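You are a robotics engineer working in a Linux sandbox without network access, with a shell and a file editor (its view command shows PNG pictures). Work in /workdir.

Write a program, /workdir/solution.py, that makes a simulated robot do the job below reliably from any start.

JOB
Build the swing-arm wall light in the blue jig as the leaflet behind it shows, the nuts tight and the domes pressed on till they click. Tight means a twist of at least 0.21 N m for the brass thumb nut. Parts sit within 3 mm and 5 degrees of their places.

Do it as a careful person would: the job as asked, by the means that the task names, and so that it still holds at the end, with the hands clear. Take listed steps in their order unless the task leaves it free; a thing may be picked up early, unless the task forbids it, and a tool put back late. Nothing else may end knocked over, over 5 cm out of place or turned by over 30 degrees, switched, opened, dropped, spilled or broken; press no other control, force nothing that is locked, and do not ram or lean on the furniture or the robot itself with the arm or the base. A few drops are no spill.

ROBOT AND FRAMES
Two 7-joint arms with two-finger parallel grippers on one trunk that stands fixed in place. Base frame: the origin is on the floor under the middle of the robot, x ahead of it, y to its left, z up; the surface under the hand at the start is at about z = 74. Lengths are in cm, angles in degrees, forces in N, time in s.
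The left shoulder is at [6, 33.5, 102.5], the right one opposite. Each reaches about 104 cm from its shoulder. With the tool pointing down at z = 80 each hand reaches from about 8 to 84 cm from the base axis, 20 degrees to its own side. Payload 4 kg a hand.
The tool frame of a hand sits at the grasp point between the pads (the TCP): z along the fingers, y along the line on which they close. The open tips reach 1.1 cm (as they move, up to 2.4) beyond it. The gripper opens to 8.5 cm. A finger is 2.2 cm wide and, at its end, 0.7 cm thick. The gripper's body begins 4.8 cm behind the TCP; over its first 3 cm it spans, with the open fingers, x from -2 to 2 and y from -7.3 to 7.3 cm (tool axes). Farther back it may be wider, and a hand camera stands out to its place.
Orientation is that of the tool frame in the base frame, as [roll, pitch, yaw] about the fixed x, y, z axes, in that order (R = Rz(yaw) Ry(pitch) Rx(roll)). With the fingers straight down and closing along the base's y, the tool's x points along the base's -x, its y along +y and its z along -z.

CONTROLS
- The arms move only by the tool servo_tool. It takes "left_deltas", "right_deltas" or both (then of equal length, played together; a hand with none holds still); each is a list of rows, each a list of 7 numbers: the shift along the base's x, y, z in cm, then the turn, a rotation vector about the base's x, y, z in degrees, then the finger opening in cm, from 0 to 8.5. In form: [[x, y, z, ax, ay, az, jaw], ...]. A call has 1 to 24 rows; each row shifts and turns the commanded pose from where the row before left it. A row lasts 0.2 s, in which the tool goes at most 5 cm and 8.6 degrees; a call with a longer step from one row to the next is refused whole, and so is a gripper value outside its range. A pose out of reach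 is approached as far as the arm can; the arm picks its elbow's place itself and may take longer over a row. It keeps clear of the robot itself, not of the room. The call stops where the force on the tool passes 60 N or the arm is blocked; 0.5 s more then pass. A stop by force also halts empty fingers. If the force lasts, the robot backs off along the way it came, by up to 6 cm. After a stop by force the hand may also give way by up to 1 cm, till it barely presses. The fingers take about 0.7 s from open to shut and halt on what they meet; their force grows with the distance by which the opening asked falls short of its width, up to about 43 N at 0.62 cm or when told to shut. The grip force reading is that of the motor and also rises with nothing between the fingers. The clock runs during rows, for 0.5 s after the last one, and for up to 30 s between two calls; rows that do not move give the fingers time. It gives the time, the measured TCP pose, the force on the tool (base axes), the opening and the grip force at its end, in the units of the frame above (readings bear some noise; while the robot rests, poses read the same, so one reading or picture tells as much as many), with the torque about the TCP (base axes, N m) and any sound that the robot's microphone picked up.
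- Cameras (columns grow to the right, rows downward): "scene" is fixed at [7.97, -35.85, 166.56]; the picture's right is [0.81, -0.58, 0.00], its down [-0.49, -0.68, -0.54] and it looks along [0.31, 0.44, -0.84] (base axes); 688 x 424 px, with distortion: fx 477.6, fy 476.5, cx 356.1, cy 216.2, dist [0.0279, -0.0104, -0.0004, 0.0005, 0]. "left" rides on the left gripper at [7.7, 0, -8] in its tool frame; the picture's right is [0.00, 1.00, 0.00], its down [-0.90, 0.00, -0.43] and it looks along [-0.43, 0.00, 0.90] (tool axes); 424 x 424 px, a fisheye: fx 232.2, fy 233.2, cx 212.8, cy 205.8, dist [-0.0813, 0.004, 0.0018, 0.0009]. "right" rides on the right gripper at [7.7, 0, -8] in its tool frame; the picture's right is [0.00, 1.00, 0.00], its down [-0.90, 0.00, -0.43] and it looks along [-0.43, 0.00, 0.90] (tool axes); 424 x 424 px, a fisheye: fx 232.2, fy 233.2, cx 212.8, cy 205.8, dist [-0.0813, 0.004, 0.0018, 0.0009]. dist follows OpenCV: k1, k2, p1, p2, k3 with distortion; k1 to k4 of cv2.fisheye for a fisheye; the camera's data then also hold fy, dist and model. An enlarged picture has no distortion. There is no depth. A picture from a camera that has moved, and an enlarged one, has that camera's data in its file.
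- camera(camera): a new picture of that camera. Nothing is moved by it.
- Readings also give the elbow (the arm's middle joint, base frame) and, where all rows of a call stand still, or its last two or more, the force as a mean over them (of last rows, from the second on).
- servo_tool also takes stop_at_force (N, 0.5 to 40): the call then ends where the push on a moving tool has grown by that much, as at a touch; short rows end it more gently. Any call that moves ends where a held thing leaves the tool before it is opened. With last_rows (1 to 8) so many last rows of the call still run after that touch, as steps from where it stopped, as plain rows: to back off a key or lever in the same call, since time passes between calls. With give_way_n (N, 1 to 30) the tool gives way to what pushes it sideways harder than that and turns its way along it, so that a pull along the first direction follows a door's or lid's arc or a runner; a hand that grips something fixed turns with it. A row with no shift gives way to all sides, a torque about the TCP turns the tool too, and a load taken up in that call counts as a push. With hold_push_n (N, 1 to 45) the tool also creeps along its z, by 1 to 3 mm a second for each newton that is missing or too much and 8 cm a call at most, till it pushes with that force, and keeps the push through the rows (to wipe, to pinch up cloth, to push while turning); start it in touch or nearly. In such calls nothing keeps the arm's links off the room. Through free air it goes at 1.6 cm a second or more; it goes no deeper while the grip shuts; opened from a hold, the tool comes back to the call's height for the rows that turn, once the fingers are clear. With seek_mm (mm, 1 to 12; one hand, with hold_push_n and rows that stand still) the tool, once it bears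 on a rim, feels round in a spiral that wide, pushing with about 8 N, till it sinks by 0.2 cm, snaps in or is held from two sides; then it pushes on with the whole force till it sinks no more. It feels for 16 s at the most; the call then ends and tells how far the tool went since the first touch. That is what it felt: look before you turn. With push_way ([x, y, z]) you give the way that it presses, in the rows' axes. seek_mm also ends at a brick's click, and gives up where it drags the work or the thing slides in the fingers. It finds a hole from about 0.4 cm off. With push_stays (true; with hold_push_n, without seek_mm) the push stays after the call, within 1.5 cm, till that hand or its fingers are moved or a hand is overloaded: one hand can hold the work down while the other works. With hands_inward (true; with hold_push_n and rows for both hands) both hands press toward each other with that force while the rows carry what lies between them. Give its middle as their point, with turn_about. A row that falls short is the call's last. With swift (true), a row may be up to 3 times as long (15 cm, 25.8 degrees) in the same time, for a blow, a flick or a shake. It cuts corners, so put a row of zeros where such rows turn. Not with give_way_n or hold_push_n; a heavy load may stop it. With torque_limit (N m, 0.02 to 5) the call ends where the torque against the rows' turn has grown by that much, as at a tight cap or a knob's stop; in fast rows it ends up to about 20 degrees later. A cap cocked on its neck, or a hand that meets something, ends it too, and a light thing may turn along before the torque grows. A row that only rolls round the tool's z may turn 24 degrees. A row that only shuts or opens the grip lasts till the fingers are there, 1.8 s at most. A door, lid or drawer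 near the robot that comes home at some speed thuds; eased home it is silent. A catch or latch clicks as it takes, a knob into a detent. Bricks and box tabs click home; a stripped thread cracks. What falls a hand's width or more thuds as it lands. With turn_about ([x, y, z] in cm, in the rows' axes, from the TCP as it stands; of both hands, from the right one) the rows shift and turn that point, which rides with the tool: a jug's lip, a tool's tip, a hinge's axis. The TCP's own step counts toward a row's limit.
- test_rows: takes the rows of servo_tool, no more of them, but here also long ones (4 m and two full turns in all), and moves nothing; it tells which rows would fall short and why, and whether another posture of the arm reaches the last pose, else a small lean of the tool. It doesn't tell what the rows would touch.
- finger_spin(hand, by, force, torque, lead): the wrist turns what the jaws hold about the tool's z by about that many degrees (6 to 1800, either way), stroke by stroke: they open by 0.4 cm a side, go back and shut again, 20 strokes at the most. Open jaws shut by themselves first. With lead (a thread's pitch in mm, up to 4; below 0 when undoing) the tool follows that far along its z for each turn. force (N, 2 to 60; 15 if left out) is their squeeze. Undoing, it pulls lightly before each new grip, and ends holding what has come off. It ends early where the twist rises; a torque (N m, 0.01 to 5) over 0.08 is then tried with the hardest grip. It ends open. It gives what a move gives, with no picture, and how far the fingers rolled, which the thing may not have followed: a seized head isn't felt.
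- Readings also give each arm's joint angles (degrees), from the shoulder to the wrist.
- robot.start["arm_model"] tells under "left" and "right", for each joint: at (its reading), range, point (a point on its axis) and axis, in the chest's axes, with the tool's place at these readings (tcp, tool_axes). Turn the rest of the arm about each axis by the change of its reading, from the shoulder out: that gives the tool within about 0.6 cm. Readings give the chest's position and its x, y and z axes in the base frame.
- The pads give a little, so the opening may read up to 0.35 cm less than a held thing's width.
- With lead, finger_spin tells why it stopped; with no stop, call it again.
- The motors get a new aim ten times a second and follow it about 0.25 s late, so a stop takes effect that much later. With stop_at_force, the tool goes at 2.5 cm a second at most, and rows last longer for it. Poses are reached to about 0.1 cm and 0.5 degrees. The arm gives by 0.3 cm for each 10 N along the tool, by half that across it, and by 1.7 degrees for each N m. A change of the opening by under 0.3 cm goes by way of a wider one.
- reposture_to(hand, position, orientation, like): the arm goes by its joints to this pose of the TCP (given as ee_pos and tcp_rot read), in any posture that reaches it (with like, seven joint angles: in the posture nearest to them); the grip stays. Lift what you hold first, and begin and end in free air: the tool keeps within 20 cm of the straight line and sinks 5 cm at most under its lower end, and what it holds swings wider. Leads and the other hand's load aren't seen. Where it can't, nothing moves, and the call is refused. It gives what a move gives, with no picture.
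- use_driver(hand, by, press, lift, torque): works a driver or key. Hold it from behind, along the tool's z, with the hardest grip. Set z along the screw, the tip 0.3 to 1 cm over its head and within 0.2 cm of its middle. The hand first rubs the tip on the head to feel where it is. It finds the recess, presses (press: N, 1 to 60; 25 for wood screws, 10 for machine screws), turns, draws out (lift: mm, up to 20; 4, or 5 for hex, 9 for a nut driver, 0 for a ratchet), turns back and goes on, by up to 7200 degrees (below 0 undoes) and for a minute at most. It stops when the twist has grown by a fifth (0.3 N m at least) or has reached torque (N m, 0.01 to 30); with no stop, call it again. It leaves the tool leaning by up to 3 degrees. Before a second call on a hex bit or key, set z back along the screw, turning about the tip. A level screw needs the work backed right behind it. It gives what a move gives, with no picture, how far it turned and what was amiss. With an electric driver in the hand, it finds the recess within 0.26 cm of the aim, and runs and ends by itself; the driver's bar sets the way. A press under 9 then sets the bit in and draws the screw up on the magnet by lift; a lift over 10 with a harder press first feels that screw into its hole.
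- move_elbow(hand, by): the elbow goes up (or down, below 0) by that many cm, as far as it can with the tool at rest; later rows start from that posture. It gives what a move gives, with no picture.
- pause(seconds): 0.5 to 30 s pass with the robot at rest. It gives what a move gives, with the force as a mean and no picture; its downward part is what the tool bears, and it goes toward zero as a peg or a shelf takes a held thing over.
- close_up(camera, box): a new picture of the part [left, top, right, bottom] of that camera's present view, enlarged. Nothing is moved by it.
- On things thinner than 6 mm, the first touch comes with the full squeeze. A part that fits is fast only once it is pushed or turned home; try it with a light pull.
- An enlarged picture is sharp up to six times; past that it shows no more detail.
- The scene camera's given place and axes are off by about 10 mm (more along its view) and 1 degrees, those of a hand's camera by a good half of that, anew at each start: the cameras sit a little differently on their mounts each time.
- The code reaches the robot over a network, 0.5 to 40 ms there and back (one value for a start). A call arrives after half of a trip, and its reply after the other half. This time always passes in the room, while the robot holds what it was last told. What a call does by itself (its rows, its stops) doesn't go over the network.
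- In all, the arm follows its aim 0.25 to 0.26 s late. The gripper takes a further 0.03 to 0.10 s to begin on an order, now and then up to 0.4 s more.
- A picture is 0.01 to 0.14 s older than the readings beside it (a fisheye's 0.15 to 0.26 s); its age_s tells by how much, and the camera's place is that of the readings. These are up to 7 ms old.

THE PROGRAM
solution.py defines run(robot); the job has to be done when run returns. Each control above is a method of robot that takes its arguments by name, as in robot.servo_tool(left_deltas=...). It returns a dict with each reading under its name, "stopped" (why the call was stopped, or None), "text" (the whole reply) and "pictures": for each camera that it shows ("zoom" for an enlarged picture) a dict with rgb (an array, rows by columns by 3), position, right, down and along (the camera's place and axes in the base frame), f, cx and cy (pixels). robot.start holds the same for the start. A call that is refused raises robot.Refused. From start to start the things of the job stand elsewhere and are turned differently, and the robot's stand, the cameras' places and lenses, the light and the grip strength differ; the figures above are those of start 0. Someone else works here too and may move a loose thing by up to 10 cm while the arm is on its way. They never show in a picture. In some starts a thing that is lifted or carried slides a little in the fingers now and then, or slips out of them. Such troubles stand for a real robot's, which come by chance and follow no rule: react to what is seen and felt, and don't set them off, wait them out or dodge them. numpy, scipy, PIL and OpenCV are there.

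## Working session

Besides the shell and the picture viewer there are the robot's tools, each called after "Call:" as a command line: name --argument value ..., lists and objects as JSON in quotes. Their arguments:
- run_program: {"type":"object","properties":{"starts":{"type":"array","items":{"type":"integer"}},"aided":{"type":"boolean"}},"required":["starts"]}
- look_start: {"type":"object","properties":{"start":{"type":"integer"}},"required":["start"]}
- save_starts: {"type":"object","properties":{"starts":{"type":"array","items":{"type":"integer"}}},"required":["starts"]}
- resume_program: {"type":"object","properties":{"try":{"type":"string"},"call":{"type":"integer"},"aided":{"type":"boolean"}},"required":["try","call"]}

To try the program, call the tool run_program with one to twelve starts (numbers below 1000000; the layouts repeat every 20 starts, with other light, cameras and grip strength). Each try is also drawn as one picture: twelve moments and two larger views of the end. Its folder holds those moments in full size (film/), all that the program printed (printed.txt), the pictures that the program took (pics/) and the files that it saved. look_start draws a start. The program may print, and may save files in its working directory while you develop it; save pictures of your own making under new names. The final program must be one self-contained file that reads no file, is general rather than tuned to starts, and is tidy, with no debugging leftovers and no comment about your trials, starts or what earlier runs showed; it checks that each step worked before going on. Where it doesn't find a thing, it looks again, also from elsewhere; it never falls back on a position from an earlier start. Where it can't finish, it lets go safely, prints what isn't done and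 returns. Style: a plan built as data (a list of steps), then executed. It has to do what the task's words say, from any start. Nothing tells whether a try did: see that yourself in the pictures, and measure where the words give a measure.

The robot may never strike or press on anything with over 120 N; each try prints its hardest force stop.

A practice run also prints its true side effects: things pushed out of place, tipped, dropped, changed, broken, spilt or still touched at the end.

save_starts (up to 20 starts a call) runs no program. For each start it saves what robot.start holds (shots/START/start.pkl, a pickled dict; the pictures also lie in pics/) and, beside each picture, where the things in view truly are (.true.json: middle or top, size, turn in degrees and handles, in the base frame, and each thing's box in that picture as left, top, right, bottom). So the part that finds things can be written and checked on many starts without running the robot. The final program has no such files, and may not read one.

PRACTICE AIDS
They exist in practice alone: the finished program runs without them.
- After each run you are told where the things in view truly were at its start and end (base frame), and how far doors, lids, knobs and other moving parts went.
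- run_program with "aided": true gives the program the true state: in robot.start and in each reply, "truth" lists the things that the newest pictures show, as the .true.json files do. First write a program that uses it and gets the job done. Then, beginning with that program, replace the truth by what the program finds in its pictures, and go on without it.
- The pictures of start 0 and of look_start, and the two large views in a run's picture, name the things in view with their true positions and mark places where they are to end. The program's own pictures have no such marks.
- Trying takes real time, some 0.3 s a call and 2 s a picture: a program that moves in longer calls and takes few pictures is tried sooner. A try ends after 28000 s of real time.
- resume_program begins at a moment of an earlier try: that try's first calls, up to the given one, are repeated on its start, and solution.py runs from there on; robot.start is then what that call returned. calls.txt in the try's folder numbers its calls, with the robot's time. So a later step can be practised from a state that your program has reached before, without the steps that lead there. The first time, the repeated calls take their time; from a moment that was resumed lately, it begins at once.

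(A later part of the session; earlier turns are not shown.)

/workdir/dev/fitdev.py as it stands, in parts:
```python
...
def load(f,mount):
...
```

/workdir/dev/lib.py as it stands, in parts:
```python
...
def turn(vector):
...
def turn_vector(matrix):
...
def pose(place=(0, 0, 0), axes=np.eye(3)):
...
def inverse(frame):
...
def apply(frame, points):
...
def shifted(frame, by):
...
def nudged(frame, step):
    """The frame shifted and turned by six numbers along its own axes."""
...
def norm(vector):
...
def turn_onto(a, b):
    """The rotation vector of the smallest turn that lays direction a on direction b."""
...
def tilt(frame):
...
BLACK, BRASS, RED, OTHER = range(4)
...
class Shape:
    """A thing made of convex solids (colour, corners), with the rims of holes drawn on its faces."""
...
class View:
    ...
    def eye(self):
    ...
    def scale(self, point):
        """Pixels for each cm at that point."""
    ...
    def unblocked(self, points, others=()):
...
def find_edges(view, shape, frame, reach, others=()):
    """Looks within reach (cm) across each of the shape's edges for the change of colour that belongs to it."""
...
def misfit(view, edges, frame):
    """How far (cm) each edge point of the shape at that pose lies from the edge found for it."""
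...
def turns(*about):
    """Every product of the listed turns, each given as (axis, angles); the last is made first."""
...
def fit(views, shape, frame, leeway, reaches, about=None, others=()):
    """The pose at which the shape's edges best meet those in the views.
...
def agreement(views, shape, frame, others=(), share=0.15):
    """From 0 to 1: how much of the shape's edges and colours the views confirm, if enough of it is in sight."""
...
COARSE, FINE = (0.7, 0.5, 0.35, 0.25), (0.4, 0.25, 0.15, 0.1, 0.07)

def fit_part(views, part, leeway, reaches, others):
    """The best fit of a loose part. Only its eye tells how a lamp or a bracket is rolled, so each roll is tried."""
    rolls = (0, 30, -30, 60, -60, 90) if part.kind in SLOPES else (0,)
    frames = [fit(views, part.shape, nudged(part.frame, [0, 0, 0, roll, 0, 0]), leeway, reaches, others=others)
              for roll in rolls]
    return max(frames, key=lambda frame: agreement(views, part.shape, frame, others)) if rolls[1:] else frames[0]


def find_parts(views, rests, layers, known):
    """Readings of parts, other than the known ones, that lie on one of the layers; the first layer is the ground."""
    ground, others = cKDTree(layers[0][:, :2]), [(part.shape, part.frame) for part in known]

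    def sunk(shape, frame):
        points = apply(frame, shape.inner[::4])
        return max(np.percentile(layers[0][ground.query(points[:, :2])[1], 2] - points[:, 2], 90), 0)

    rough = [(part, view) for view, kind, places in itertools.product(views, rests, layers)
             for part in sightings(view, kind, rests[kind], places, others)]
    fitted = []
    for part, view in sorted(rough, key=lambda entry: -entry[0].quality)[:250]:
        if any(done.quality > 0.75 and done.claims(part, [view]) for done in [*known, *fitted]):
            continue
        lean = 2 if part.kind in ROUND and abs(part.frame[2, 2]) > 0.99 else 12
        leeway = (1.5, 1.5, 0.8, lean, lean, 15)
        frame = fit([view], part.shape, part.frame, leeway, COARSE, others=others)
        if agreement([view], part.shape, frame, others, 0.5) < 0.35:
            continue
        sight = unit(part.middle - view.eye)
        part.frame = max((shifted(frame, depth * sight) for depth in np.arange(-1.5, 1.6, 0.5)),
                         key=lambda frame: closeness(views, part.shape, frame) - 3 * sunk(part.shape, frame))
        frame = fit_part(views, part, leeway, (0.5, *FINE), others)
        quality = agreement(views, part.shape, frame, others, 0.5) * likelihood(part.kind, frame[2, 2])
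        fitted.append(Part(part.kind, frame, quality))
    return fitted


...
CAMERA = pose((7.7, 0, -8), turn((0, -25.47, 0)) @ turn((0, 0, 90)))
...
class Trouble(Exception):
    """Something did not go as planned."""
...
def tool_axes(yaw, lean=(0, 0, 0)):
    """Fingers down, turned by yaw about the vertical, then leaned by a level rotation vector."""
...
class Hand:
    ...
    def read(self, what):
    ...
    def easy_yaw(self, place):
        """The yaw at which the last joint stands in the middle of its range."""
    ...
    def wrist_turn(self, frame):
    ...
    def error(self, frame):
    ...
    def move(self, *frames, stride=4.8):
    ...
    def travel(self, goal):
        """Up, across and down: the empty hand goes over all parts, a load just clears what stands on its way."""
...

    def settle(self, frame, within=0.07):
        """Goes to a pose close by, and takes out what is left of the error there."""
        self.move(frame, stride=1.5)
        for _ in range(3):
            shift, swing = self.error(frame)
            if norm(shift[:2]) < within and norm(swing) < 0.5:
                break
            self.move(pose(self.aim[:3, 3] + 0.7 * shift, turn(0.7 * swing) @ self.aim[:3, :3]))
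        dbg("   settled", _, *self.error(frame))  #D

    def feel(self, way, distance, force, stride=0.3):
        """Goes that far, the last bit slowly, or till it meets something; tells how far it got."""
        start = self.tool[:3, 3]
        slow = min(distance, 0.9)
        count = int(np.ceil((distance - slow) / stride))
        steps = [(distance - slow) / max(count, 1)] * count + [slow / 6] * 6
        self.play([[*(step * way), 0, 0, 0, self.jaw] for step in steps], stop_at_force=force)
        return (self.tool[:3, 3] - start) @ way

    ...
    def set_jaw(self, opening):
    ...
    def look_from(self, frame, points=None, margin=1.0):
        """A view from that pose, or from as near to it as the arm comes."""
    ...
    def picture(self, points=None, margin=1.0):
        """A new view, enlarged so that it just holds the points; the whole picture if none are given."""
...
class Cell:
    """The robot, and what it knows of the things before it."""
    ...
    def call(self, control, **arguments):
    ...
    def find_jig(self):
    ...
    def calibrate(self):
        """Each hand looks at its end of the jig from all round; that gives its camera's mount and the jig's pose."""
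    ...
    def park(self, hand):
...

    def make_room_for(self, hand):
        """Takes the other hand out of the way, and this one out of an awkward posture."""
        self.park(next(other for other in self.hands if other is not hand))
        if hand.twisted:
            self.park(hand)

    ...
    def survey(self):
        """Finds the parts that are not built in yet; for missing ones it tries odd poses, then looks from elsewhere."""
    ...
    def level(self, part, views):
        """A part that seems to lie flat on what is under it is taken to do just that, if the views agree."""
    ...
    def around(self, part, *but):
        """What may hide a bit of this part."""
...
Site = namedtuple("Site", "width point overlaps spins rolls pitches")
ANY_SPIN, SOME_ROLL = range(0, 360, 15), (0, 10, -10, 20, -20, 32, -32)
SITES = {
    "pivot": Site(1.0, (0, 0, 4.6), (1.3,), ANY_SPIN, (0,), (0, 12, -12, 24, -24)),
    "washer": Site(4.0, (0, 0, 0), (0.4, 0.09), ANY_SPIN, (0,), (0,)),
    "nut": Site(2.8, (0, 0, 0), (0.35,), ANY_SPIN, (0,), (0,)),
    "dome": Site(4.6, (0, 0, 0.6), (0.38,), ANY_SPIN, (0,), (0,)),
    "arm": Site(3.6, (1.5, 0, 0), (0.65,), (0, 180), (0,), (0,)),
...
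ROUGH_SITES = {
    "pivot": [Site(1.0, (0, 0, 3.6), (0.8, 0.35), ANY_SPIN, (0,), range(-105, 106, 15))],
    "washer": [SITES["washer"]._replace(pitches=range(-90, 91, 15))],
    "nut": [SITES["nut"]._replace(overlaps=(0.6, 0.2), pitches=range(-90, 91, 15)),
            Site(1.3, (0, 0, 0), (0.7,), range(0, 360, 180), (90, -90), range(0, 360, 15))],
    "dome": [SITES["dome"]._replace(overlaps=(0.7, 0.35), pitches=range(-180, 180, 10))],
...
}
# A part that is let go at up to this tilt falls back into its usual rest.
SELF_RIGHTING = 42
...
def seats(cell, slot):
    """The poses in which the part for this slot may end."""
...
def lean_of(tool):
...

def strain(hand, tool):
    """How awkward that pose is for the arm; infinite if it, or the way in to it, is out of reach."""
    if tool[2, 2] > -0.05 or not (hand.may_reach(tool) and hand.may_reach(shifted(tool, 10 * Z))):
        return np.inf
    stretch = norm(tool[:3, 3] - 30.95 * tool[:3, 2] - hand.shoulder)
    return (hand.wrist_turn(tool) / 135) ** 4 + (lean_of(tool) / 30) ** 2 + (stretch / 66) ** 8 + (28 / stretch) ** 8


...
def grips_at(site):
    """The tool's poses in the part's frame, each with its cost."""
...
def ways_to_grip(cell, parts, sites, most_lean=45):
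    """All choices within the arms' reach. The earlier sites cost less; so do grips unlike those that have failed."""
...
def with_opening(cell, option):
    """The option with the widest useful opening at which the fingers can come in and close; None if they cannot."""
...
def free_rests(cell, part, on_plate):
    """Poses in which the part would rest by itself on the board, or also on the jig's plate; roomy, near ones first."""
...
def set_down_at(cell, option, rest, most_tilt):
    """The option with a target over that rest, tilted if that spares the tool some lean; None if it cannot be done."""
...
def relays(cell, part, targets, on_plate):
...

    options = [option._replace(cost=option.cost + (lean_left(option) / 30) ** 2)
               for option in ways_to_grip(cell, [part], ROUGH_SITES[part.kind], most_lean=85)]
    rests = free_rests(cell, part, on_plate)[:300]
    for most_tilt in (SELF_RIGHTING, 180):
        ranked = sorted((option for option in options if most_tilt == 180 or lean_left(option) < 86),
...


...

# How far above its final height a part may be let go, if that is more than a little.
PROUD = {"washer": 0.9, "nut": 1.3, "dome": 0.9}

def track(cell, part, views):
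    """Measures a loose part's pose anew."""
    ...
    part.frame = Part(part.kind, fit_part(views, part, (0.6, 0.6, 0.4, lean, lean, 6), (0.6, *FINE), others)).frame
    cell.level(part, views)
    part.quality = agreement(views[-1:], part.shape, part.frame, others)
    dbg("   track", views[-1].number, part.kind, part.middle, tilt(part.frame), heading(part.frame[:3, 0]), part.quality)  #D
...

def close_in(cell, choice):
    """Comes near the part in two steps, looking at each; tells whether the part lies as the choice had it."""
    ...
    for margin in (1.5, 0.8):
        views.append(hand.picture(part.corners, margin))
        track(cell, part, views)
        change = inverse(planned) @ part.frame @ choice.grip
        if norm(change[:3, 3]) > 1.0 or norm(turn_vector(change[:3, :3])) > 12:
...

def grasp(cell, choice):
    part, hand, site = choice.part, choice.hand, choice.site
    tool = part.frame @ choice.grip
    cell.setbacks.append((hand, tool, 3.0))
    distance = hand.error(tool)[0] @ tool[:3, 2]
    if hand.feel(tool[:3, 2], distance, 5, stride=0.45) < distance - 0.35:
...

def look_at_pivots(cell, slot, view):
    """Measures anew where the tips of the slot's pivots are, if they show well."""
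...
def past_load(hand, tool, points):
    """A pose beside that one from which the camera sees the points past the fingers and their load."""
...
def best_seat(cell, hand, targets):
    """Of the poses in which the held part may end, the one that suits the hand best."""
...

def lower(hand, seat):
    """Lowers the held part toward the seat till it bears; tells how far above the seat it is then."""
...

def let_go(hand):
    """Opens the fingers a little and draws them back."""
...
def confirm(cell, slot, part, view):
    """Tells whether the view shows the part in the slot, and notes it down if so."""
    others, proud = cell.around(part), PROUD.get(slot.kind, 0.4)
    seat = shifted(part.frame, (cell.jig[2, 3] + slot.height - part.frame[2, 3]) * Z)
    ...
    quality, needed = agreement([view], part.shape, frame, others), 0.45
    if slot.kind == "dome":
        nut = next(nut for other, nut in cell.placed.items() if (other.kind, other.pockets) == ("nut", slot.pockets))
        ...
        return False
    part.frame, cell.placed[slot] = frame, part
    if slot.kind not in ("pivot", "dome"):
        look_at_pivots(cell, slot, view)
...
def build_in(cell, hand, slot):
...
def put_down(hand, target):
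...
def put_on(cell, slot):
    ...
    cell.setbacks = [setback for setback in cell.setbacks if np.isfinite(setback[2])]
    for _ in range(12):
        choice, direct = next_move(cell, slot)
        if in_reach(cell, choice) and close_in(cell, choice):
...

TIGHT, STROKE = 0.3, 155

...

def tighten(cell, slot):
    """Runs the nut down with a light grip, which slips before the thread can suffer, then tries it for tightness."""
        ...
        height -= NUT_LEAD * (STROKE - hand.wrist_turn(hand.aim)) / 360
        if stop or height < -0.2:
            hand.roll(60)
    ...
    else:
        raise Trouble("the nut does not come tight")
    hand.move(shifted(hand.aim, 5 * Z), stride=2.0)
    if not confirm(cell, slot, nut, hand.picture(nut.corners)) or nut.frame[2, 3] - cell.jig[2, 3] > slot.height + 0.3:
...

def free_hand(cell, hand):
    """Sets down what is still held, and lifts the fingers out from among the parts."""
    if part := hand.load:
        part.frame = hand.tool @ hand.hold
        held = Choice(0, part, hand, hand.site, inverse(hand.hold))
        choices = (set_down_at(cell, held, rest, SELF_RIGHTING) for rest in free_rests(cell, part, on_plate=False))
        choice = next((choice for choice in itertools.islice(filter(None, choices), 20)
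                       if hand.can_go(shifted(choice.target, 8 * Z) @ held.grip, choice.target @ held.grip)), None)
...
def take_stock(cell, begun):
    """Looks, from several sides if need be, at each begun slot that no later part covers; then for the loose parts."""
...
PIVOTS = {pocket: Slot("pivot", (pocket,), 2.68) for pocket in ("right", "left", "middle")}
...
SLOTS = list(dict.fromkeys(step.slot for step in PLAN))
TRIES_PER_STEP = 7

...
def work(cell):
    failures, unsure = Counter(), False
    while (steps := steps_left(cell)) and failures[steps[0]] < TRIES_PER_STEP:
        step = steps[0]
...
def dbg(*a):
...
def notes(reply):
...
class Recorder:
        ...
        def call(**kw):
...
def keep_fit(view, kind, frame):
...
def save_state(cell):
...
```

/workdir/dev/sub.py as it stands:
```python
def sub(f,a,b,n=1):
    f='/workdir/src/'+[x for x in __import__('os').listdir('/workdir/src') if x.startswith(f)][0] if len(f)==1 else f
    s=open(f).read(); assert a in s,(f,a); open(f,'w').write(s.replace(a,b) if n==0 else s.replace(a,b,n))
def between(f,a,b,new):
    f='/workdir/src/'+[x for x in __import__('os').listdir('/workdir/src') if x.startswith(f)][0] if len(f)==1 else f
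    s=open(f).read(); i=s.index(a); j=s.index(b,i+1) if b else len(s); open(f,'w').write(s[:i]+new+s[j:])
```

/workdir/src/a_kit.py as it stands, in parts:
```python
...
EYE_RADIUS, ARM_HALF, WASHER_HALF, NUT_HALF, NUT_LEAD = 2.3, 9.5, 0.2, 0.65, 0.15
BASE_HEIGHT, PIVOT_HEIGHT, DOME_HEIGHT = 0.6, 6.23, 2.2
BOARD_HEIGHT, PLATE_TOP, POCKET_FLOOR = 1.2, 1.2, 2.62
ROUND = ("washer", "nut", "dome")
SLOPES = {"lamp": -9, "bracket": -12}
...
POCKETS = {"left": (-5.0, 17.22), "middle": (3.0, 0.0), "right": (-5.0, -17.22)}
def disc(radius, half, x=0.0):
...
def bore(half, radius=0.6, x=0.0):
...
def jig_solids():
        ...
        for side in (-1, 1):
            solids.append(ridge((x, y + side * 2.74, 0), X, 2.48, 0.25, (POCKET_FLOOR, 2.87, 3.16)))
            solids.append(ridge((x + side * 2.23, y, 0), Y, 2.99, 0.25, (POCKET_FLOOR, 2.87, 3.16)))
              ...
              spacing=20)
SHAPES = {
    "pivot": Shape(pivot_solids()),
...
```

View /workdir/view/v.png

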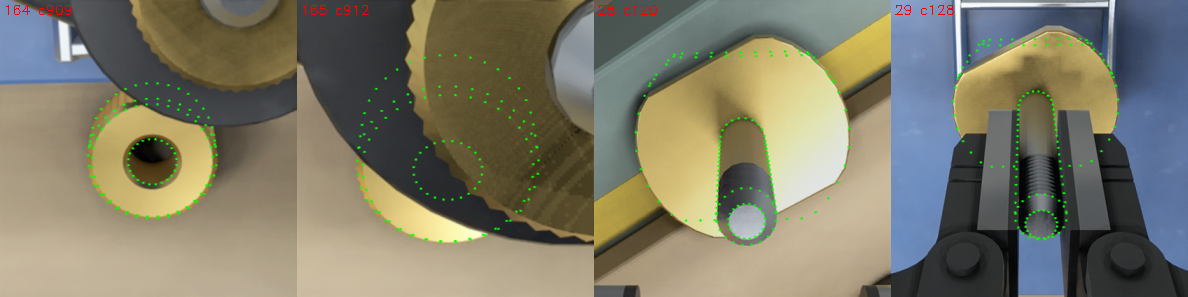

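```bash
cd /workdir && rm -rf /tmp/src_019 && cp -r src /tmp/src_019 && cat > /tmp/p.py <<'E'
exec(open('/workdir/dev/sub.py').read())
K='/workdir/src/a_kit.py'
sub(K,'BOARD_HEIGHT, PLATE_TOP, POCKET_FLOOR = 1.2, 1.2, 2.62','BOARD_HEIGHT, PLATE_TOP, POCKET_FLOOR, POCKET_RIM = 1.2, 1.2, 2.62, 3.16')
sub(K,'(POCKET_FLOOR, 2.87, 3.16)','(POCKET_FLOOR, 2.87, POCKET_RIM)',0)
sub(K,'SHAPES = {','EYE = Shape([(BLACK, disc(EYE_RADIUS, 0.86))], bore(0.86), spacing=0.2)\nSHAPES = {')

between('c','def fit_part(','def find_parts(','''# Little of the outline tells how a pivot is spun, or how a lamp or a bracket is rolled, so fits start from several turns.
VAGUE_TURNS = {"pivot": turns((Z, [0, 30, -30, 60, -60, 90])),
               **dict.fromkeys(SLOPES, turns((X, [0, 30, -30, 60, -60, 90])))}


def best_fit(views, shape, starts, leeway, reaches, about=None, others=()):
    frames = [fit(views, shape, start, leeway, reaches, about, others) for start in starts]
    return max(frames, key=lambda frame: agreement(views, shape, frame, others)) if frames[1:] else frames[0]


def fit_part(views, part, leeway, reaches, others):
    starts = [part.frame @ pose(axes=axes) for axes in VAGUE_TURNS.get(part.kind, [np.eye(3)])]
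    return best_fit(views, part.shape, starts, leeway, reaches, others=others)


def fit_roll(views, frame):
    """The pose of a lamp or a bracket, rolled about its length till its eye best meets the views."""
    rolls = np.arange(-14.0, 15.0)
    scores = np.full(len(rolls), 1e-6)
    for view, (index, roll) in itertools.product(views, enumerate(rolls)):
        rolled, slack = frame @ pose(axes=turn(roll * X)), 0.03 + 0.5 / view.scale(frame[:3, 3])
        if edges := find_edges(view, EYE, rolled, 2.5 * slack):
            scores[index] += edges.strength @ np.exp(-(misfit(view, edges, rolled) / slack) ** 2)
    return frame @ pose(axes=turn(np.average(rolls, weights=np.exp(25 * scores / scores.max())) * X))


''')

between('d','    def settle(','    def feel(','''    def settle(self, frame, within=0.06, heights=(0,)):
        """Goes to a pose close by, through these heights over it; each step takes out the error left by the last."""
        self.move(shifted(frame, heights[0] * Z), stride=2.0)
        for height in (*heights[1:], 0, 0, 0):
            shift, swing = self.error(shifted(frame, height * Z))
            if norm(shift * [1, 1, 0.4]) < within and norm(swing) < 0.5:
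                break
            shift *= [0.7, 0.7, 1.0 if shift[2] < -0.15 else 0.7]
            self.move(pose(self.aim[:3, 3] + shift, turn(0.7 * swing) @ self.aim[:3, :3]))
        dbg("   settled", *self.error(frame))  #D

''')
sub('e','''    def make_room_for(self, hand):''','''    def other(self, hand):
        return next(other for other in self.hands if other is not hand)

    def make_room_for(self, hand):''')
sub('e','self.park(next(other for other in self.hands if other is not hand))','self.park(self.other(hand))')

sub('f','"washer": Site(4.0, (0, 0, 0), (0.4, 0.09),','"washer": Site(4.0, (0, 0, 0), (0.22, 0.09),')
sub('f','''# A part that is let go at up to this tilt''','''# A washer is so thin that the tips go on by this much more, even if they then scrape on what it lies on.
SCRAPE = {"washer": 0.2}
# A part that is let go at up to this tilt''')
sub('f','''               for option in ways_to_grip(cell, [part], ROUGH_SITES[part.kind], most_lean=85)]
''','''               for option in ways_to_grip(cell, [part], ROUGH_SITES[part.kind], most_lean=85)
               if tilt(part.frame) < 125 or from_below(option.grip)]
''')
sub('f','''def strain(''','''def from_below(grip):
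    return lean_of(grip) > 160


def strain(''')

sub('g','PROUD = {"washer": 0.9, "nut": 1.3, "dome": 0.9}','''PROUD = {"pivot": 0.25, "washer": 0.9, "nut": 1.3, "dome": 0.95, **dict.fromkeys(("arm", *SLOPES), 0.45)}
# Where a part is aimed at each try to put it in, in the jig's axes.
AIMS = [(0, 0), (0, 0), (0.14, 0), (-0.14, 0), (0, 0.16), (0, -0.16)]''')
sub('g','# How far above its final height a part may be let go, if that is more than a little.','# How far above its final height a part may be let go.')
sub('g','''    cell.level(part, views)
    part.quality''','''    if part.kind in SLOPES:
        part.frame = fit_roll(views, part.frame)
    cell.level(part, views)
    part.quality''')
sub('g','''        views.append(hand.picture(part.corners, margin))
        track(cell, part, views)
''','''        view = hand.picture(part.corners, margin)
        if view.unblocked(part.corners, cell.around(part)).mean() > 0.35:
            views.append(view)
            track(cell, part, views)
''')
sub('g','distance = hand.error(tool)[0] @ tool[:3, 2]','distance = hand.error(tool)[0] @ tool[:3, 2] + SCRAPE.get(part.kind, 0)')
between('g','def grasp(','def look_at_pivots(','''def take_hold(hand, part, site, tool):
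    """Slides the open fingers round the part, up to that pose, and shuts them."""
    distance = hand.error(tool)[0] @ tool[:3, 2] + SCRAPE.get(part.kind, 0)
    if hand.feel(tool[:3, 2], distance, 5, stride=0.45) < distance - 0.35:
        raise Trouble(f"the fingers met something on their way round the {part.kind}")
    hand.set_jaw(0)
    dbg("   gripped", part.kind, hand.read("opening"), hand.read("grasp_force"), *hand.error(tool), hand.read("force"))  #D
    if abs(hand.read("opening") - site.width + 0.1) > 0.45:
        raise Trouble(f"the fingers did not close on the {part.kind}")
    hand.load, hand.site, hand.hold = part, site, inverse(hand.tool) @ part.frame
    hand.hold[1, 3] -= apply(hand.hold, site.point)[1]


def pick_up(cell, choice):
    part, hand, tool = choice.part, choice.hand, choice.part.frame @ choice.grip
    cell.setbacks.append((hand, tool, 3.0))
    take_hold(hand, part, choice.site, tool)
    cell.setbacks.pop()
    cell.loose.remove(part)
    hand.move(shifted(hand.aim, 2.0 * Z), stride=1.0)


def look_at_load(hand, also=np.empty((0, 3))):
    """Measures how the part sits in the fingers, even if it has slid or swung; gives a view that holds `also` too."""
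    part = hand.load
    for margin in (1.0, 3.0, 1.0):
        view = hand.picture(np.vstack([apply(hand.tool @ hand.hold, part.shape.corners), also]), margin)
        about, frame = view.tool @ pose(apply(hand.hold, hand.site.point)), view.tool @ hand.hold
        if margin > 1:
            starts = [nudged(about, [0, 0, slide, 0, swing, 0]) @ inverse(about) @ frame
                      for slide in (0, 0.9, 1.8) for swing in (0, -12, 12, -25, 25, -40, 40)]
            leeway, reaches = (0.6, 0.1, 0.6, 8, 10, 12), (1.2, 1.0, 0.8, 0.6, *FINE)
        else:
            starts = [frame @ pose(axes=axes) for axes in VAGUE_TURNS["pivot"][:None if part.kind == "pivot" else 1]]
            leeway, reaches = (0.5, 0.1, 0.4, 3, 4 if part.kind == "dome" else 8, 5), (0.5, *FINE)
        frame = best_fit([view], part.shape, starts, leeway, reaches, about)
        quality = agreement([view], part.shape, frame)
        change = inverse(about) @ frame @ inverse(hand.hold) @ inverse(view.tool) @ about  #D
        dbg("   held", view.number, part.kind, "moved", change[:3, 3], turn_vector(change[:3, :3]), quality)  #D
        keep_fit(view, part.kind, frame)  #D
        if quality > 0.6:
            hand.hold = inverse(view.tool) @ frame
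            view.blockers.append((part.shape, frame))
            if margin == 1 and quality > 0.68:
                return view
    if quality > 0.6:
        return view
    raise Trouble(f"the {part.kind} cannot be made out in the fingers")


''')
between('g','def lower(','def let_go(','''def height_over(hand, seat):
    return (hand.tool @ hand.hold)[2, 3] - seat[2, 3]


def lower(hand, seat, force=6):
    """Lowers the held part toward the seat till it bears; tells how far above the seat it is then."""
    hand.feel(-Z, height_over(hand, seat) + 0.25, force, stride=0.17)
    dbg("   lowered", hand.load.kind, "left", height_over(hand, seat), (hand.tool @ hand.hold)[:2, 3] - seat[:2, 3], hand.read("force"), hand.read("wrist_torque"))  #D
    return height_over(hand, seat)


def straighten(hand, seat):
    """Sets a part that binds on its way down level and central; a lamp or a bracket is rolled as the stud twists it."""
    look_at_load(hand)
    if hand.load.kind in SLOPES:
        hand.hold = hand.hold @ pose(axes=turn(-np.clip(60 * seat[:3, 0] @ hand.read("wrist_torque"), -3, 3) * X))
    hand.settle(shifted(seat, (height_over(hand, seat) + 0.15) * Z) @ inverse(hand.hold), within=0.1)


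def insert(cell, hand, slot):
    """Brings the held part down into its slot; gives the pose that it has there."""
    entry = POCKET_RIM if slot.kind == "pivot" else PIVOTS["left"].height + PIVOT_HEIGHT
    rise = entry - slot.height - hand.load.shape.solids[0][:, 2].min()
    tips = apply(cell.jig, [(*POCKETS[pocket], entry) for pocket in slot.pockets])
    for aim in AIMS:
        above = shifted(best_seat(cell, hand, seats(cell, slot)), (rise + 3.5) * Z) @ inverse(hand.hold)
        hand.travel(above if slot.kind == "pivot" else past_load(hand, above, tips))
        view = look_at_load(hand, np.vstack([tips, tips - 2 * Z]))
        if slot.kind != "pivot":
            look_at_pivots(cell, slot, view)
        seat = best_seat(cell, hand, seats(cell, slot))
        above = shifted(seat, cell.jig[:3, :2] @ aim + (rise + 0.3) * Z) @ inverse(hand.hold)
        hand.settle(above, heights=(2.0, 1.2, 0.6, 0.25, 0))
        height = lower(hand, seat)
        if PROUD[slot.kind] < height < rise - 0.15:
            straighten(hand, seat)
            height = lower(hand, seat, force=12)
        if slot.kind == "nut" and height < 0.45:
            hand.hold = hand.hold @ pose(axes=turn(180 * X))
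            raise Trouble("the nut slides over the thread, so it is upside down")
        if height < PROUD[slot.kind]:
            return shifted(seat, height * Z) if slot.kind in ("nut", "dome") else seat
    raise Trouble(f"the {slot.kind} does not go down into its place")


''')
between('g','    others, proud = cell.around(part), PROUD','    if slot.kind == "dome":','''    others, proud = cell.around(part), PROUD[slot.kind]
    seat = shifted(part.frame, (cell.jig[2, 3] + slot.height - part.frame[2, 3]) * Z)
    leeway = (0.3, 0.3, 0.02, 0.1, 0.1, 3) if slot.kind == "pivot" else (0.1, 0.1, 0.3, 1, 1, 2)
    starts = [shifted(seat, rise * Z) for rise in np.arange(0, proud - 0.1, 0.4)]
    frame = best_fit([view], part.shape, starts, leeway, FINE, pose(seat[:3, 3]), others)
    quality, needed = agreement([view], part.shape, frame, others), 0.66 if slot.kind == "pivot" else 0.45
''')
sub('g','''    part.frame, cell.placed[slot] = frame, part
''','''    if slot.kind not in ("nut", "dome"):
        frame[2, 3] = seat[2, 3]
    part.frame, cell.placed[slot] = frame, part
''')
sub('g','''            grasp(cell, choice)
            if direct:
                return build_in(cell, choice.hand, slot)
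            put_down(choice.hand, choice.target)
''','''            pick_up(cell, choice)
            if direct:
                return build_in(cell, choice.hand, slot)
            if from_below(choice.grip):
                free_hand(cell, choice.hand)
            else:
                put_down(choice.hand, choice.target)
''')
sub('g','TIGHT, STROKE = 0.3, 155','STROKE = 155')
sub('g','''def tighten(''','''def twist_home(cell, hand):
    """Turns the nut with a firm twist; should the fingers slip before that, a lesser one still proves it tight."""
    for by, torque in ((360, 0.3), (60, 0.25), (60, 0.225)):
        hand.roll(60)
        reply = cell.call("finger_spin", hand=hand.name, by=by, torque=torque, lead=10 * NUT_LEAD)
        dbg("   spin", torque, notes(reply))  #D
        hand.aim = hand.tool
        if "twist" in reply["text"] and "torque asked for" in reply["text"]:
            return True
    return False


def tighten(''')
sub('g','''    for _ in range(12):
        hand.roll(STROKE)''','''    for _ in range(int(height / NUT_LEAD * 360 / (2 * STROKE)) + 5):
        hand.roll(STROKE)''')
between('g','        if stop or height < -0.2:','    else:\n        raise Trouble("the nut does not come','''        if (stop or height < -0.2) and twist_home(cell, hand):
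            break
''')
sub('g','''def free_hand(cell, hand):
    """Sets down what is still held, and lifts the fingers out from among the parts."""
    if part := hand.load:
''','''def hand_over(cell, giver):
    """Passes a part that is held from below to the other hand; the hands face each other, their fingers crossed."""
    part, taker, site = giver.load, cell.other(giver), SITES[giver.load.kind]
    meeting = pose((42, 0, cell.jig[2, 3] + 21), turn(turn_onto(Z, taker.side * Y)))
    pairs = [(frame @ inverse(giver.hold), grip, frame @ grip) for axes in turns((Z, ANY_SPIN))
             for frame in [meeting @ pose(axes=axes)] for grip, _ in grips_at(site)]
    give, grip, _ = min((pair for pair in pairs if abs(pair[0][:3, 1] @ pair[2][:3, 1]) < 0.14),
                        key=lambda pair: max(abs(giver.wrist_turn(pair[0])), abs(taker.wrist_turn(pair[2])))
                        - 90 * min(pair[0][2, 0], pair[2][2, 0], 0))
    dbg("HAND OVER", part.kind, giver.name, giver.wrist_turn(give), taker.wrist_turn(give @ giver.hold @ grip))  #D
    cell.make_room_for(giver)
    giver.travel(give)
    look_at_load(giver)
    part.frame = giver.tool @ giver.hold
    tool = part.frame @ grip
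    taker.jaw = site.width + 1.6
    taker.travel(tool @ pose(-12 * Z))
    taker.settle(tool @ pose(-3.2 * Z), within=0.1)
    take_hold(taker, part, site, tool)
    let_go(giver)
    taker.move(taker.aim @ pose(-5 * Z), stride=2.0)
    cell.park(giver)


def free_hand(cell, hand):
    """Sets down what is still held, the right way up, and lifts the fingers out from among the parts."""
    if hand.load and from_below(inverse(hand.hold)):
        try:
            hand_over(cell, hand)
        except Trouble as why:
            print(f"turn a part over: {why}")
            let_go(cell.other(hand) if hand.load else hand)
        hand = hand if hand.load else cell.other(hand)
        cell.make_room_for(hand)
    if part := hand.load:
''')
sub('g','''        choices = (set_down_at(cell, held, rest, SELF_RIGHTING) for rest in free_rests(cell, part, on_plate=False))
''','''        rests = free_rests(cell, part, on_plate=False)
        choices = (set_down_at(cell, held, rest, most_tilt) for most_tilt in (SELF_RIGHTING, 180) for rest in rests)
''')
sub('h','TRIES_PER_STEP = 7','TRIES_PER_STEP, MOST_SECONDS = 7, 6000\nMOST_SECONDS = 2700  #D')
sub('h','and failures[steps[0]] < TRIES_PER_STEP:','and failures[steps[0]] < TRIES_PER_STEP and cell.reading["time"] < MOST_SECONDS:')
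E
python3 /tmp/p.py && python3 build.py lib && grep -n "BASE_HEIGHT\|grasp(" src/*.py | cut -c1-120; cat dev/x_t.py | head -30
```

```text
src/a_kit.py:6:BASE_HEIGHT, PIVOT_HEIGHT, DOME_HEIGHT = 0.6, 6.23, 2.2
src/a_kit.py:56:                     for a in arc for side in (-1, 1) for z in (0, BASE_HEIGHT)])
src/a_kit.py:57:    stud = lathe([(BASE_HEIGHT, 0.495), (PIVOT_HEIGHT - 0.24, 0.495), (PIVOT_HEIGHT, 0.3)], sides=20)
def run(robot):
    import time
    cell = Cell(robot); cell.find_jig()
    def rot(frame): return Rotation.from_matrix(frame[:3, :3]).as_euler("xyz", degrees=True).tolist()
    def test(hand, frames):
        rows = hand.rows_through(frames, 60, 80); t = time.time()
        r = robot.test_rows(**{hand.name + "_deltas": rows}); print("TEST", len(rows), "%.2fs" % (time.time() - t), {k: v for k, v in r.items() if k != "pictures"})
    for hand in cell.hands:
        place = hand.shoulder + [30, 14 * hand.side, 0]
        rest = pose(place, tool_axes(hand.easy_yaw(place) - 70 * hand.side))
        test(hand, [rest])
        t = time.time()
        try:
            r = robot.reposture_to(hand=hand.name, position=place.tolist(), orientation=rot(rest), like=[-25, 10, 0, 100, 0, 70, 70])
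            cell.reading = r; hand.aim = hand.tool
            print("REPOSTURE %.1fs" % (time.time() - t), r["time"], hand.read("joint angles"), hand.error(rest), notes(r))
        except robot.Refused as e: print("refused", e)
    hand = cell.hands[1]
    for p, lean in (((21.7, 25.6, 82), (0, 0, 0)), ((30, 20, 82), (0, 0, 0)), ((45, 0, 80), (70, 0, 0)), ((90, 0, 80), (0, 0, 0))):
        p = np.array(p, float); test(hand, [pose(p + 10 * Z, tool_axes(hand.easy_yaw(p), lean)), pose(p, tool_axes(hand.easy_yaw(p), lean))])
```

```bash
cd /workdir && cat > dev/x_flip.py <<'E'
def flip_test(cell, kind, picture_only=False):
    parts = [p for p in cell.loose if p.kind == kind and tilt(p.frame) < 40 and not getattr(p, "done", 0)]
    options = sorted(ways_to_grip(cell, parts, [SITES[kind]]), key=lambda o: o.cost)
    choice = next(filter(None, (with_opening(cell, o) for o in options)))
    hand = choice.hand; cell.make_room_for(hand)
    if not close_in(cell, choice): return
    origin = choice.part.frame.copy()
    pick_up(cell, choice)
    if picture_only:
        other = cell.other(hand)
        give = pose((42, 0, cell.jig[2, 3] + 24), tool_axes(hand.easy_yaw(np.array([42, 0, 0.])) - 40 * hand.side, turn_onto(-Z, other.side * Y)))
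        hand.travel(give)
        mid = apply(hand.tool @ hand.hold, hand.load.shape.middle)
        axes = tool_axes(other.easy_yaw(mid) - 40 * other.side, turn_onto(-Z, hand.side * Y))
        other.look_from(pose(mid - axes @ (CAMERA[:3, 3] + 24 * turn(-15 * Y)[:, 2]), axes), apply(hand.tool @ hand.hold, hand.load.shape.corners))
        dbg("UNDERSIDE", kind, _VIEWS[0])
        cell.park(other)
        put_down(hand, origin); cell.loose.append(choice.part)
        return
    about = pose(hand.site.point)
    hand.hold = hand.hold @ about @ pose(axes=turn(180 * X)) @ inverse(about)
    global look_at_load
    keep, look_at_load = look_at_load, lambda *a: None
    free_hand(cell, hand)
    look_at_load = keep
    for h in cell.hands: cell.park(h)

def run(robot):
    cell = Cell(robot)
    cell.find_jig(); cell.calibrate(); cell.survey()
    for kind, only in (("nut", 0), ("dome", 0), ("washer", 0), ("arm", 1), ("lamp", 1), ("bracket", 1)):
        try:
            flip_test(cell, kind, only)
            if kind == "dome": cell.survey()
        except Trouble as why:
            print(kind, why); dbg("TROUBLE", why)
            take_stock(cell, set())
    cell.survey()
    save_state(cell)
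E
python3 build.py dev/x_flip.py
```

```text
(no output)
```

Call:
run_program --starts '[0,3]' --aided true

```text
start 0: the program crashed; ended at 331 s after 190 calls; force stops 0; side effects: none; picture: runs/020_start0/film.png
truly, at the start (base frame, cm): short twin-rod arm middle [50.3, 36.0, 76.1], turned -180.0 degrees; short twin-rod arm middle [50.3, -17.0, 76.1], turned -180.0 degrees; black wall bracket middle [57.6, 49.4, 76.5], turned 150.0 degrees; black lamp head middle [47.5, -28.5, 77.0], turned 143.0 degrees; flat-sided brass pivot middle [43.4, 42.3, 78.3], turned -7.0 degrees; red friction washer middle [37.0, 28.0, 76.6], turned -90.0 degrees; flat-sided brass pivot middle [43.7, 20.7, 78.3], turned -90.0 degrees; red friction washer middle [37.0, 20.7, 76.6], turned -90.0 degrees; flat-sided brass pivot middle [43.7, 13.4, 78.3], turned -90.0 degrees; red friction washer middle [37.0, 13.4, 76.6], turned -90.0 degrees; brass thumb nut middle [34.9, 7.1, 75.8], turned 77.0 degrees; brass dome middle [43.5, 5.6, 76.3], turned -90.0 degrees; brass thumb nut middle [36.7, -1.7, 75.8], turned -90.0 degrees; brass dome middle [43.5, -1.7, 76.3], turned -90.0 degrees; brass thumb nut middle [36.7, -9.0, 75.8], turned -90.0 degrees; brass dome middle [43.5, -9.0, 76.3], turned -90.0 degrees
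truly, at the end (base frame, cm): short twin-rod arm middle [50.2, 35.9, 76.1], turned 180.0 degrees; short twin-rod arm middle [50.3, -17.0, 76.1], turned 180.0 degrees; black wall bracket middle [57.6, 49.4, 76.5], turned 150.0 degrees; black lamp head middle [47.5, -28.5, 77.0], turned 143.0 degrees; flat-sided brass pivot middle [43.4, 42.3, 78.3], turned -7.0 degrees; red friction washer middle [37.0, 28.0, 76.6], turned -90.0 degrees; flat-sided brass pivot middle [43.7, 20.7, 78.3], turned -90.0 degrees; red friction washer middle [37.0, 20.7, 76.6], turned -90.0 degrees; flat-sided brass pivot middle [43.7, 13.4, 78.3], turned -90.0 degrees; red friction washer middle [59.7, -26.4, 75.4], turned 90.0 degrees; brass thumb nut middle [34.9, 7.1, 75.8], turned 76.0 degrees; brass dome middle [43.5, 5.6, 76.3], turned -90.0 degrees; brass thumb nut middle [37.5, 1.4, 75.8], turned -120.0 degrees; brass dome middle [43.5, -1.7, 76.3], turned -90.0 degrees; brass thumb nut middle [36.7, -9.0, 75.8], turned -90.0 degrees; brass dome middle [37.6, -26.4, 76.3], turned 99.0 degrees
turn a part over: stopped in row 17 (right hand): the arm was blocked (upper arm on something outside); the commanded pose is now the measured one
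turn a part over: stopped in row 17 (right hand): the arm was blocked (upper arm on something outside); the commanded pose is now the measured one
Traceback (most recent call last):
  File "solution.py", line 1904, in run
    _run(rec)
    ~~~~^^^^^
  File "solution.py", line 1810, in run
    flip_test(cell, kind, only)
    ~~~~~~~~~^^^^^^^^^^^^^^^^^^
  File "solution.py", line 1781, in flip_test
    choice = next(filter(None, (with_opening(cell, o) for o in options)))
StopIteration

start 3: the program ran to its end; ended at 594 s after 339 calls; force stops 0; side effects: none; picture: runs/020_start3/film.png
truly, at the start (base frame, cm): short twin-rod arm middle [55.3, 21.0, 76.1], turned -180.0 degrees; short twin-rod arm middle [55.3, -32.0, 76.1], turned -180.0 degrees; black wall bracket middle [58.2, 33.2, 77.1], turned 72.0 degrees; black lamp head middle [58.0, -51.1, 76.4], turned -18.0 degrees; flat-sided brass pivot middle [39.2, 22.2, 78.3], turned -68.0 degrees; red friction washer middle [42.0, 13.0, 76.6], turned -90.0 degrees; flat-sided brass pivot middle [48.4, 34.1, 78.3], turned -92.0 degrees; red friction washer middle [42.0, 5.7, 76.6], turned -90.0 degrees; flat-sided brass pivot middle [48.7, -1.6, 78.3], turned -90.0 degrees; red friction washer middle [42.0, -1.6, 76.6], turned -90.0 degrees; brass thumb nut middle [40.0, -9.7, 75.8], turned 33.0 degrees; brass dome middle [48.5, -9.4, 76.3], turned -90.0 degrees; brass thumb nut middle [41.7, -16.7, 75.8], turned -90.0 degrees; brass dome middle [48.5, -16.7, 76.3], turned -90.0 degrees; brass thumb nut middle [41.7, -24.0, 75.8], turned -90.0 degrees; brass dome middle [48.5, -24.0, 76.3], turned -90.0 degrees
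truly, at the end (base frame, cm): short twin-rod arm middle [55.3, 21.0, 76.1], turned -180.0 degrees; short twin-rod arm middle [55.3, -31.8, 76.1], turned 179.0 degrees; black wall bracket middle [58.4, 34.2, 76.5], turned 58.0 degrees; black lamp head middle [58.0, -51.2, 76.4], turned -19.0 degrees; flat-sided brass pivot middle [39.2, 22.2, 78.3], turned -68.0 degrees; red friction washer middle [42.6, -7.8, 75.4], turned 88.0 degrees; flat-sided brass pivot middle [48.4, 34.1, 78.3], turned -92.0 degrees; red friction washer middle [42.0, 5.7, 76.6], turned -90.0 degrees; flat-sided brass pivot middle [48.7, -1.6, 78.3], turned -90.0 degrees; red friction washer middle [42.0, -1.6, 76.6], turned -90.0 degrees; brass thumb nut middle [48.5, 6.2, 75.8], turned 39.0 degrees; brass dome middle [48.5, -9.4, 76.3], turned -90.0 degrees; brass thumb nut middle [41.7, -16.7, 75.8], turned -90.0 degrees; brass dome middle [48.5, -16.7, 76.3], turned -90.0 degrees; brass thumb nut middle [41.7, -24.0, 75.8], turned -90.0 degrees; brass dome middle [48.6, 6.2, 76.3], turned 178.0 degrees
turn a part over: stopped in row 16 (right hand): the arm was blocked (upper arm on something outside); the commanded pose is now the measured one
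turn a part over: stopped in row 21 (right hand): the arm was blocked (upper arm on something outside); the commanded pose is now the measured one
real time 857 s, cpu 369 s, 73 views
```

```bash
cd /workdir && for s in 0 3; do grep -v -E "settled|track|vs truth|missing" runs/020_start$s/log.txt | cut -c1-230 | tail -n +3 | head -24; echo; done
```

```text
[63 107s] PICK nut right [36.67 -1.73 75.9 ] 0.068 4.800 (0, 0, 0) -135.000 [ 0. -0.  0.] lean 0
[73 120s]    gripped nut 2.780 42.300 [0.03 0.05 0.13] [-0.07 -0.07  0.  ] [0.1, 0.3, 0.5]
[74 120s] HAND OVER nut right -41.250 -48.836
[75 124s]    short: right [0.85 0.1  5.17] [14.76  7.6  -0.83] [-42.7, 85.8, -75.3, 123.5, 6.7, 8.6, 7.9] the right upper arm leant on something, up to 48 N | hardest press of base, trunk or arm so far: 43 N | stops so far: 1 | st
[80 127s] PUT DOWN nut [37.48  1.49 76.61] tilt 160
[82 136s]    lowered nut left -0.244 [0.03 0.01] [-0.2, 1.2, -1.1] [0.0, 0.0, 0.02]
[86 143s] PICK dome right [43.48 -9.07 76.35] 0.070 6.600 (0, 0, 0.6) -135.000 [ 0. -0.  0.] lean 0
[96 155s]    gripped dome 4.570 42.700 [-0.01 -0.   -0.03] [-0.02 -0.14 -0.02] [-0.2, 0.4, 0.3]
[97 156s] HAND OVER dome right 48.307 40.848
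[98 160s]    short: right [-0.35  1.2   4.97] [14.1  -7.16  1.2 ] [-43.1, 85.9, -75.5, 121.3, 3.6, 11.2, 86.2] the right upper arm leant on something, up to 22 N | hardest press of base, trunk or arm so far: 43 N | stops so far: 2
[103 163s] PUT DOWN dome [ 37.48 -26.51  76.59] tilt 160
[106 177s]    lowered dome left -0.090 [0.08 0.03] [0.2, -0.6, 0.4] [0.0, -0.03, 0.0]
[137 211s] survey pivot 0.91 [43.4 42.3 78.4] 0; pivot 0.88 [43.7 20.7 78.4] 0; pivot 0.87 [43.7 13.4 78.4] 0; arm 0.97 [50.3 36.  76.1] 0; arm 0.92 [ 50.3 -17.   76.1] 0; lamp 0.85 [ 47.4 -28.5  77. ] 24; washer 0.92 [37.  28.  7
[139 239s] PICK washer left [36.99 13.39 76.61] 0.105 6.000 (0, 0, 0) 150.000 [ 0. -0.  0.] lean 0
[150 251s]    gripped washer 3.940 42.800 [0.04 0.05 0.09] [-0.18  0.09 -0.06] [0.5, 0.7, 0.1]
[151 252s] HAND OVER washer left -48.485 -41.083
[157 269s]    gripped washer 3.980 42.900 [-0.02 -0.16 -0.08] [0.05 0.25 0.1 ] [0.3, 0.6, 0.4]
[163 276s] PUT DOWN washer [ 59.48 -26.51  75.55] tilt 0
[165 287s]    short: right [-0.22 -0.06 -0.42] [-0.11 -0.    0.35] [25.0, 51.7, 32.2, 86.5, -32.3, 51.3, -42.2] hardest press of base, trunk or arm so far: 43 N | stops so far: 2 | stopped in row 15 (right hand): the force on the 
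[165 287s]    lowered washer left 0.034 [0.22 0.06] [-0.6, 0.4, 0.2] [-0.03, 0.02, -0.02]
[169 293s] PICK arm left [50.3  35.97 76.11] 0.075 5.600 (1.5, 0, 0) 180.000 [ 0. -0.  0.] lean 0
[179 305s]    gripped arm 3.630 42.300 [0.05 0.1  0.02] [-0.    0.    0.18] [0.3, -0.1, 0.5]
[184 315s] UNDERSIDE arm 35
[186 319s] PUT DOWN arm [50.29 36.03 76.11] tilt 0

[63 111s] PICK nut right [40.01 -9.66 75.92] 0.065 4.800 (0, 0, 0) -150.000 [ 0. -0.  0.] lean 0
[74 124s]    gripped nut 2.850 27.700 [-0.03 -0.14 -0.05] [-0.09 -0.05 -0.34] [0.5, -0.4, 1.0]
[75 125s] HAND OVER nut right -40.264 -48.736
[76 129s]    short: right [0.09 0.92 2.6 ] [ 9.96  4.21 -0.37] [-45.8, 91.0, -80.6, 121.7, 16.6, 13.7, -4.1] the right upper arm leant on something, up to 49 N | hardest press of base, trunk or arm so far: 47 N | stops so far: 1 |
[81 133s] PUT DOWN nut [48.49  6.53 76.46] tilt 160
[83 142s]    lowered nut left -0.142 [ 0.04 -0.16] [-0.6, 0.5, 2.7] [0.04, -0.01, 0.01]
[87 149s] PICK dome right [ 48.48 -23.99  76.37] 0.067 6.600 (0, 0, 0.6) -165.000 [ 0. -0.  0.] lean 0
[97 162s]    gripped dome 4.590 27.400 [-0.    0.02  0.06] [-0.03 -0.22 -0.17] [1.2, 0.9, -0.8]
[98 163s] HAND OVER dome right 48.733 40.948
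[99 167s]    short: right [-0.56  2.57  3.81] [10.21 -5.5   0.72] [-46.3, 90.6, -78.4, 120.6, 10.7, 14.8, 83.1] the right upper arm leant on something, up to 46 N | hardest press of base, trunk or arm so far: 47 N | stops so far: 
[104 170s] PUT DOWN dome [48.49  6.53 76.62] tilt 160
[107 183s]    lowered dome left -0.222 [ 0.01 -0.24] [0.1, 0.2, 0.2] [0.03, -0.01, 0.01]
[175 293s] survey pivot 0.88 [48.7 -1.6 78.4] 0; pivot 0.85 [48.4 34.2 78.4] 0; pivot 0.84 [39.2 22.2 78.4] 0; arm 0.96 [55.3 21.1 76.1] 0; arm 0.92 [ 55.3 -31.9  76.1] 0; lamp 0.90 [ 58.  -51.1  76.4] 12; washer 0.88 [42.  -1.6 7
[175 293s] PICK washer left [42.01 13.07 76.63] 0.066 6.000 (0, 0, 0) 150.000 [ 0. -0.  0.] lean 0
[187 338s]    gripped washer 3.990 27.600 [-0.04 -0.03  0.22] [0.07 0.31 0.33] [0.4, 0.3, 0.4]
[188 338s] HAND OVER washer left -48.766 -40.721
[195 354s]    gripped washer 3.950 27.900 [-0.1  -0.25  0.04] [-0.3   0.15  0.1 ] [-0.5, -1.0, -0.2]
[201 361s] PUT DOWN washer [42.5  -7.48 75.67] tilt 0
[203 371s]    short: right [-0.11  0.28 -0.2 ] [ 0.1  -0.17  0.08] [58.9, 44.6, 37.3, 107.6, -39.8, 41.5, -58.4] hardest press of base, trunk or arm so far: 47 N | stops so far: 2 | stopped in row 14 (right hand): the force on the
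[203 371s]    lowered washer left -0.000 [ 0.1  -0.28] [0.5, -0.6, 1.4] [-0.01, 0.0, 0.02]
[207 377s] PICK arm right [ 55.28 -31.94  76.13] 0.141 5.600 (1.5, 0, 0) 180.000 [ 0. -0.  0.] lean 0
[217 388s]    gripped arm 3.600 27.400 [-0.12  0.01 -0.09] [-0.1 -0.2  0.3] [-0.4, 0.7, 1.0]
[222 399s] UNDERSIDE arm 47
[224 403s] PUT DOWN arm [ 55.34 -31.95  76.13] tilt 0
```

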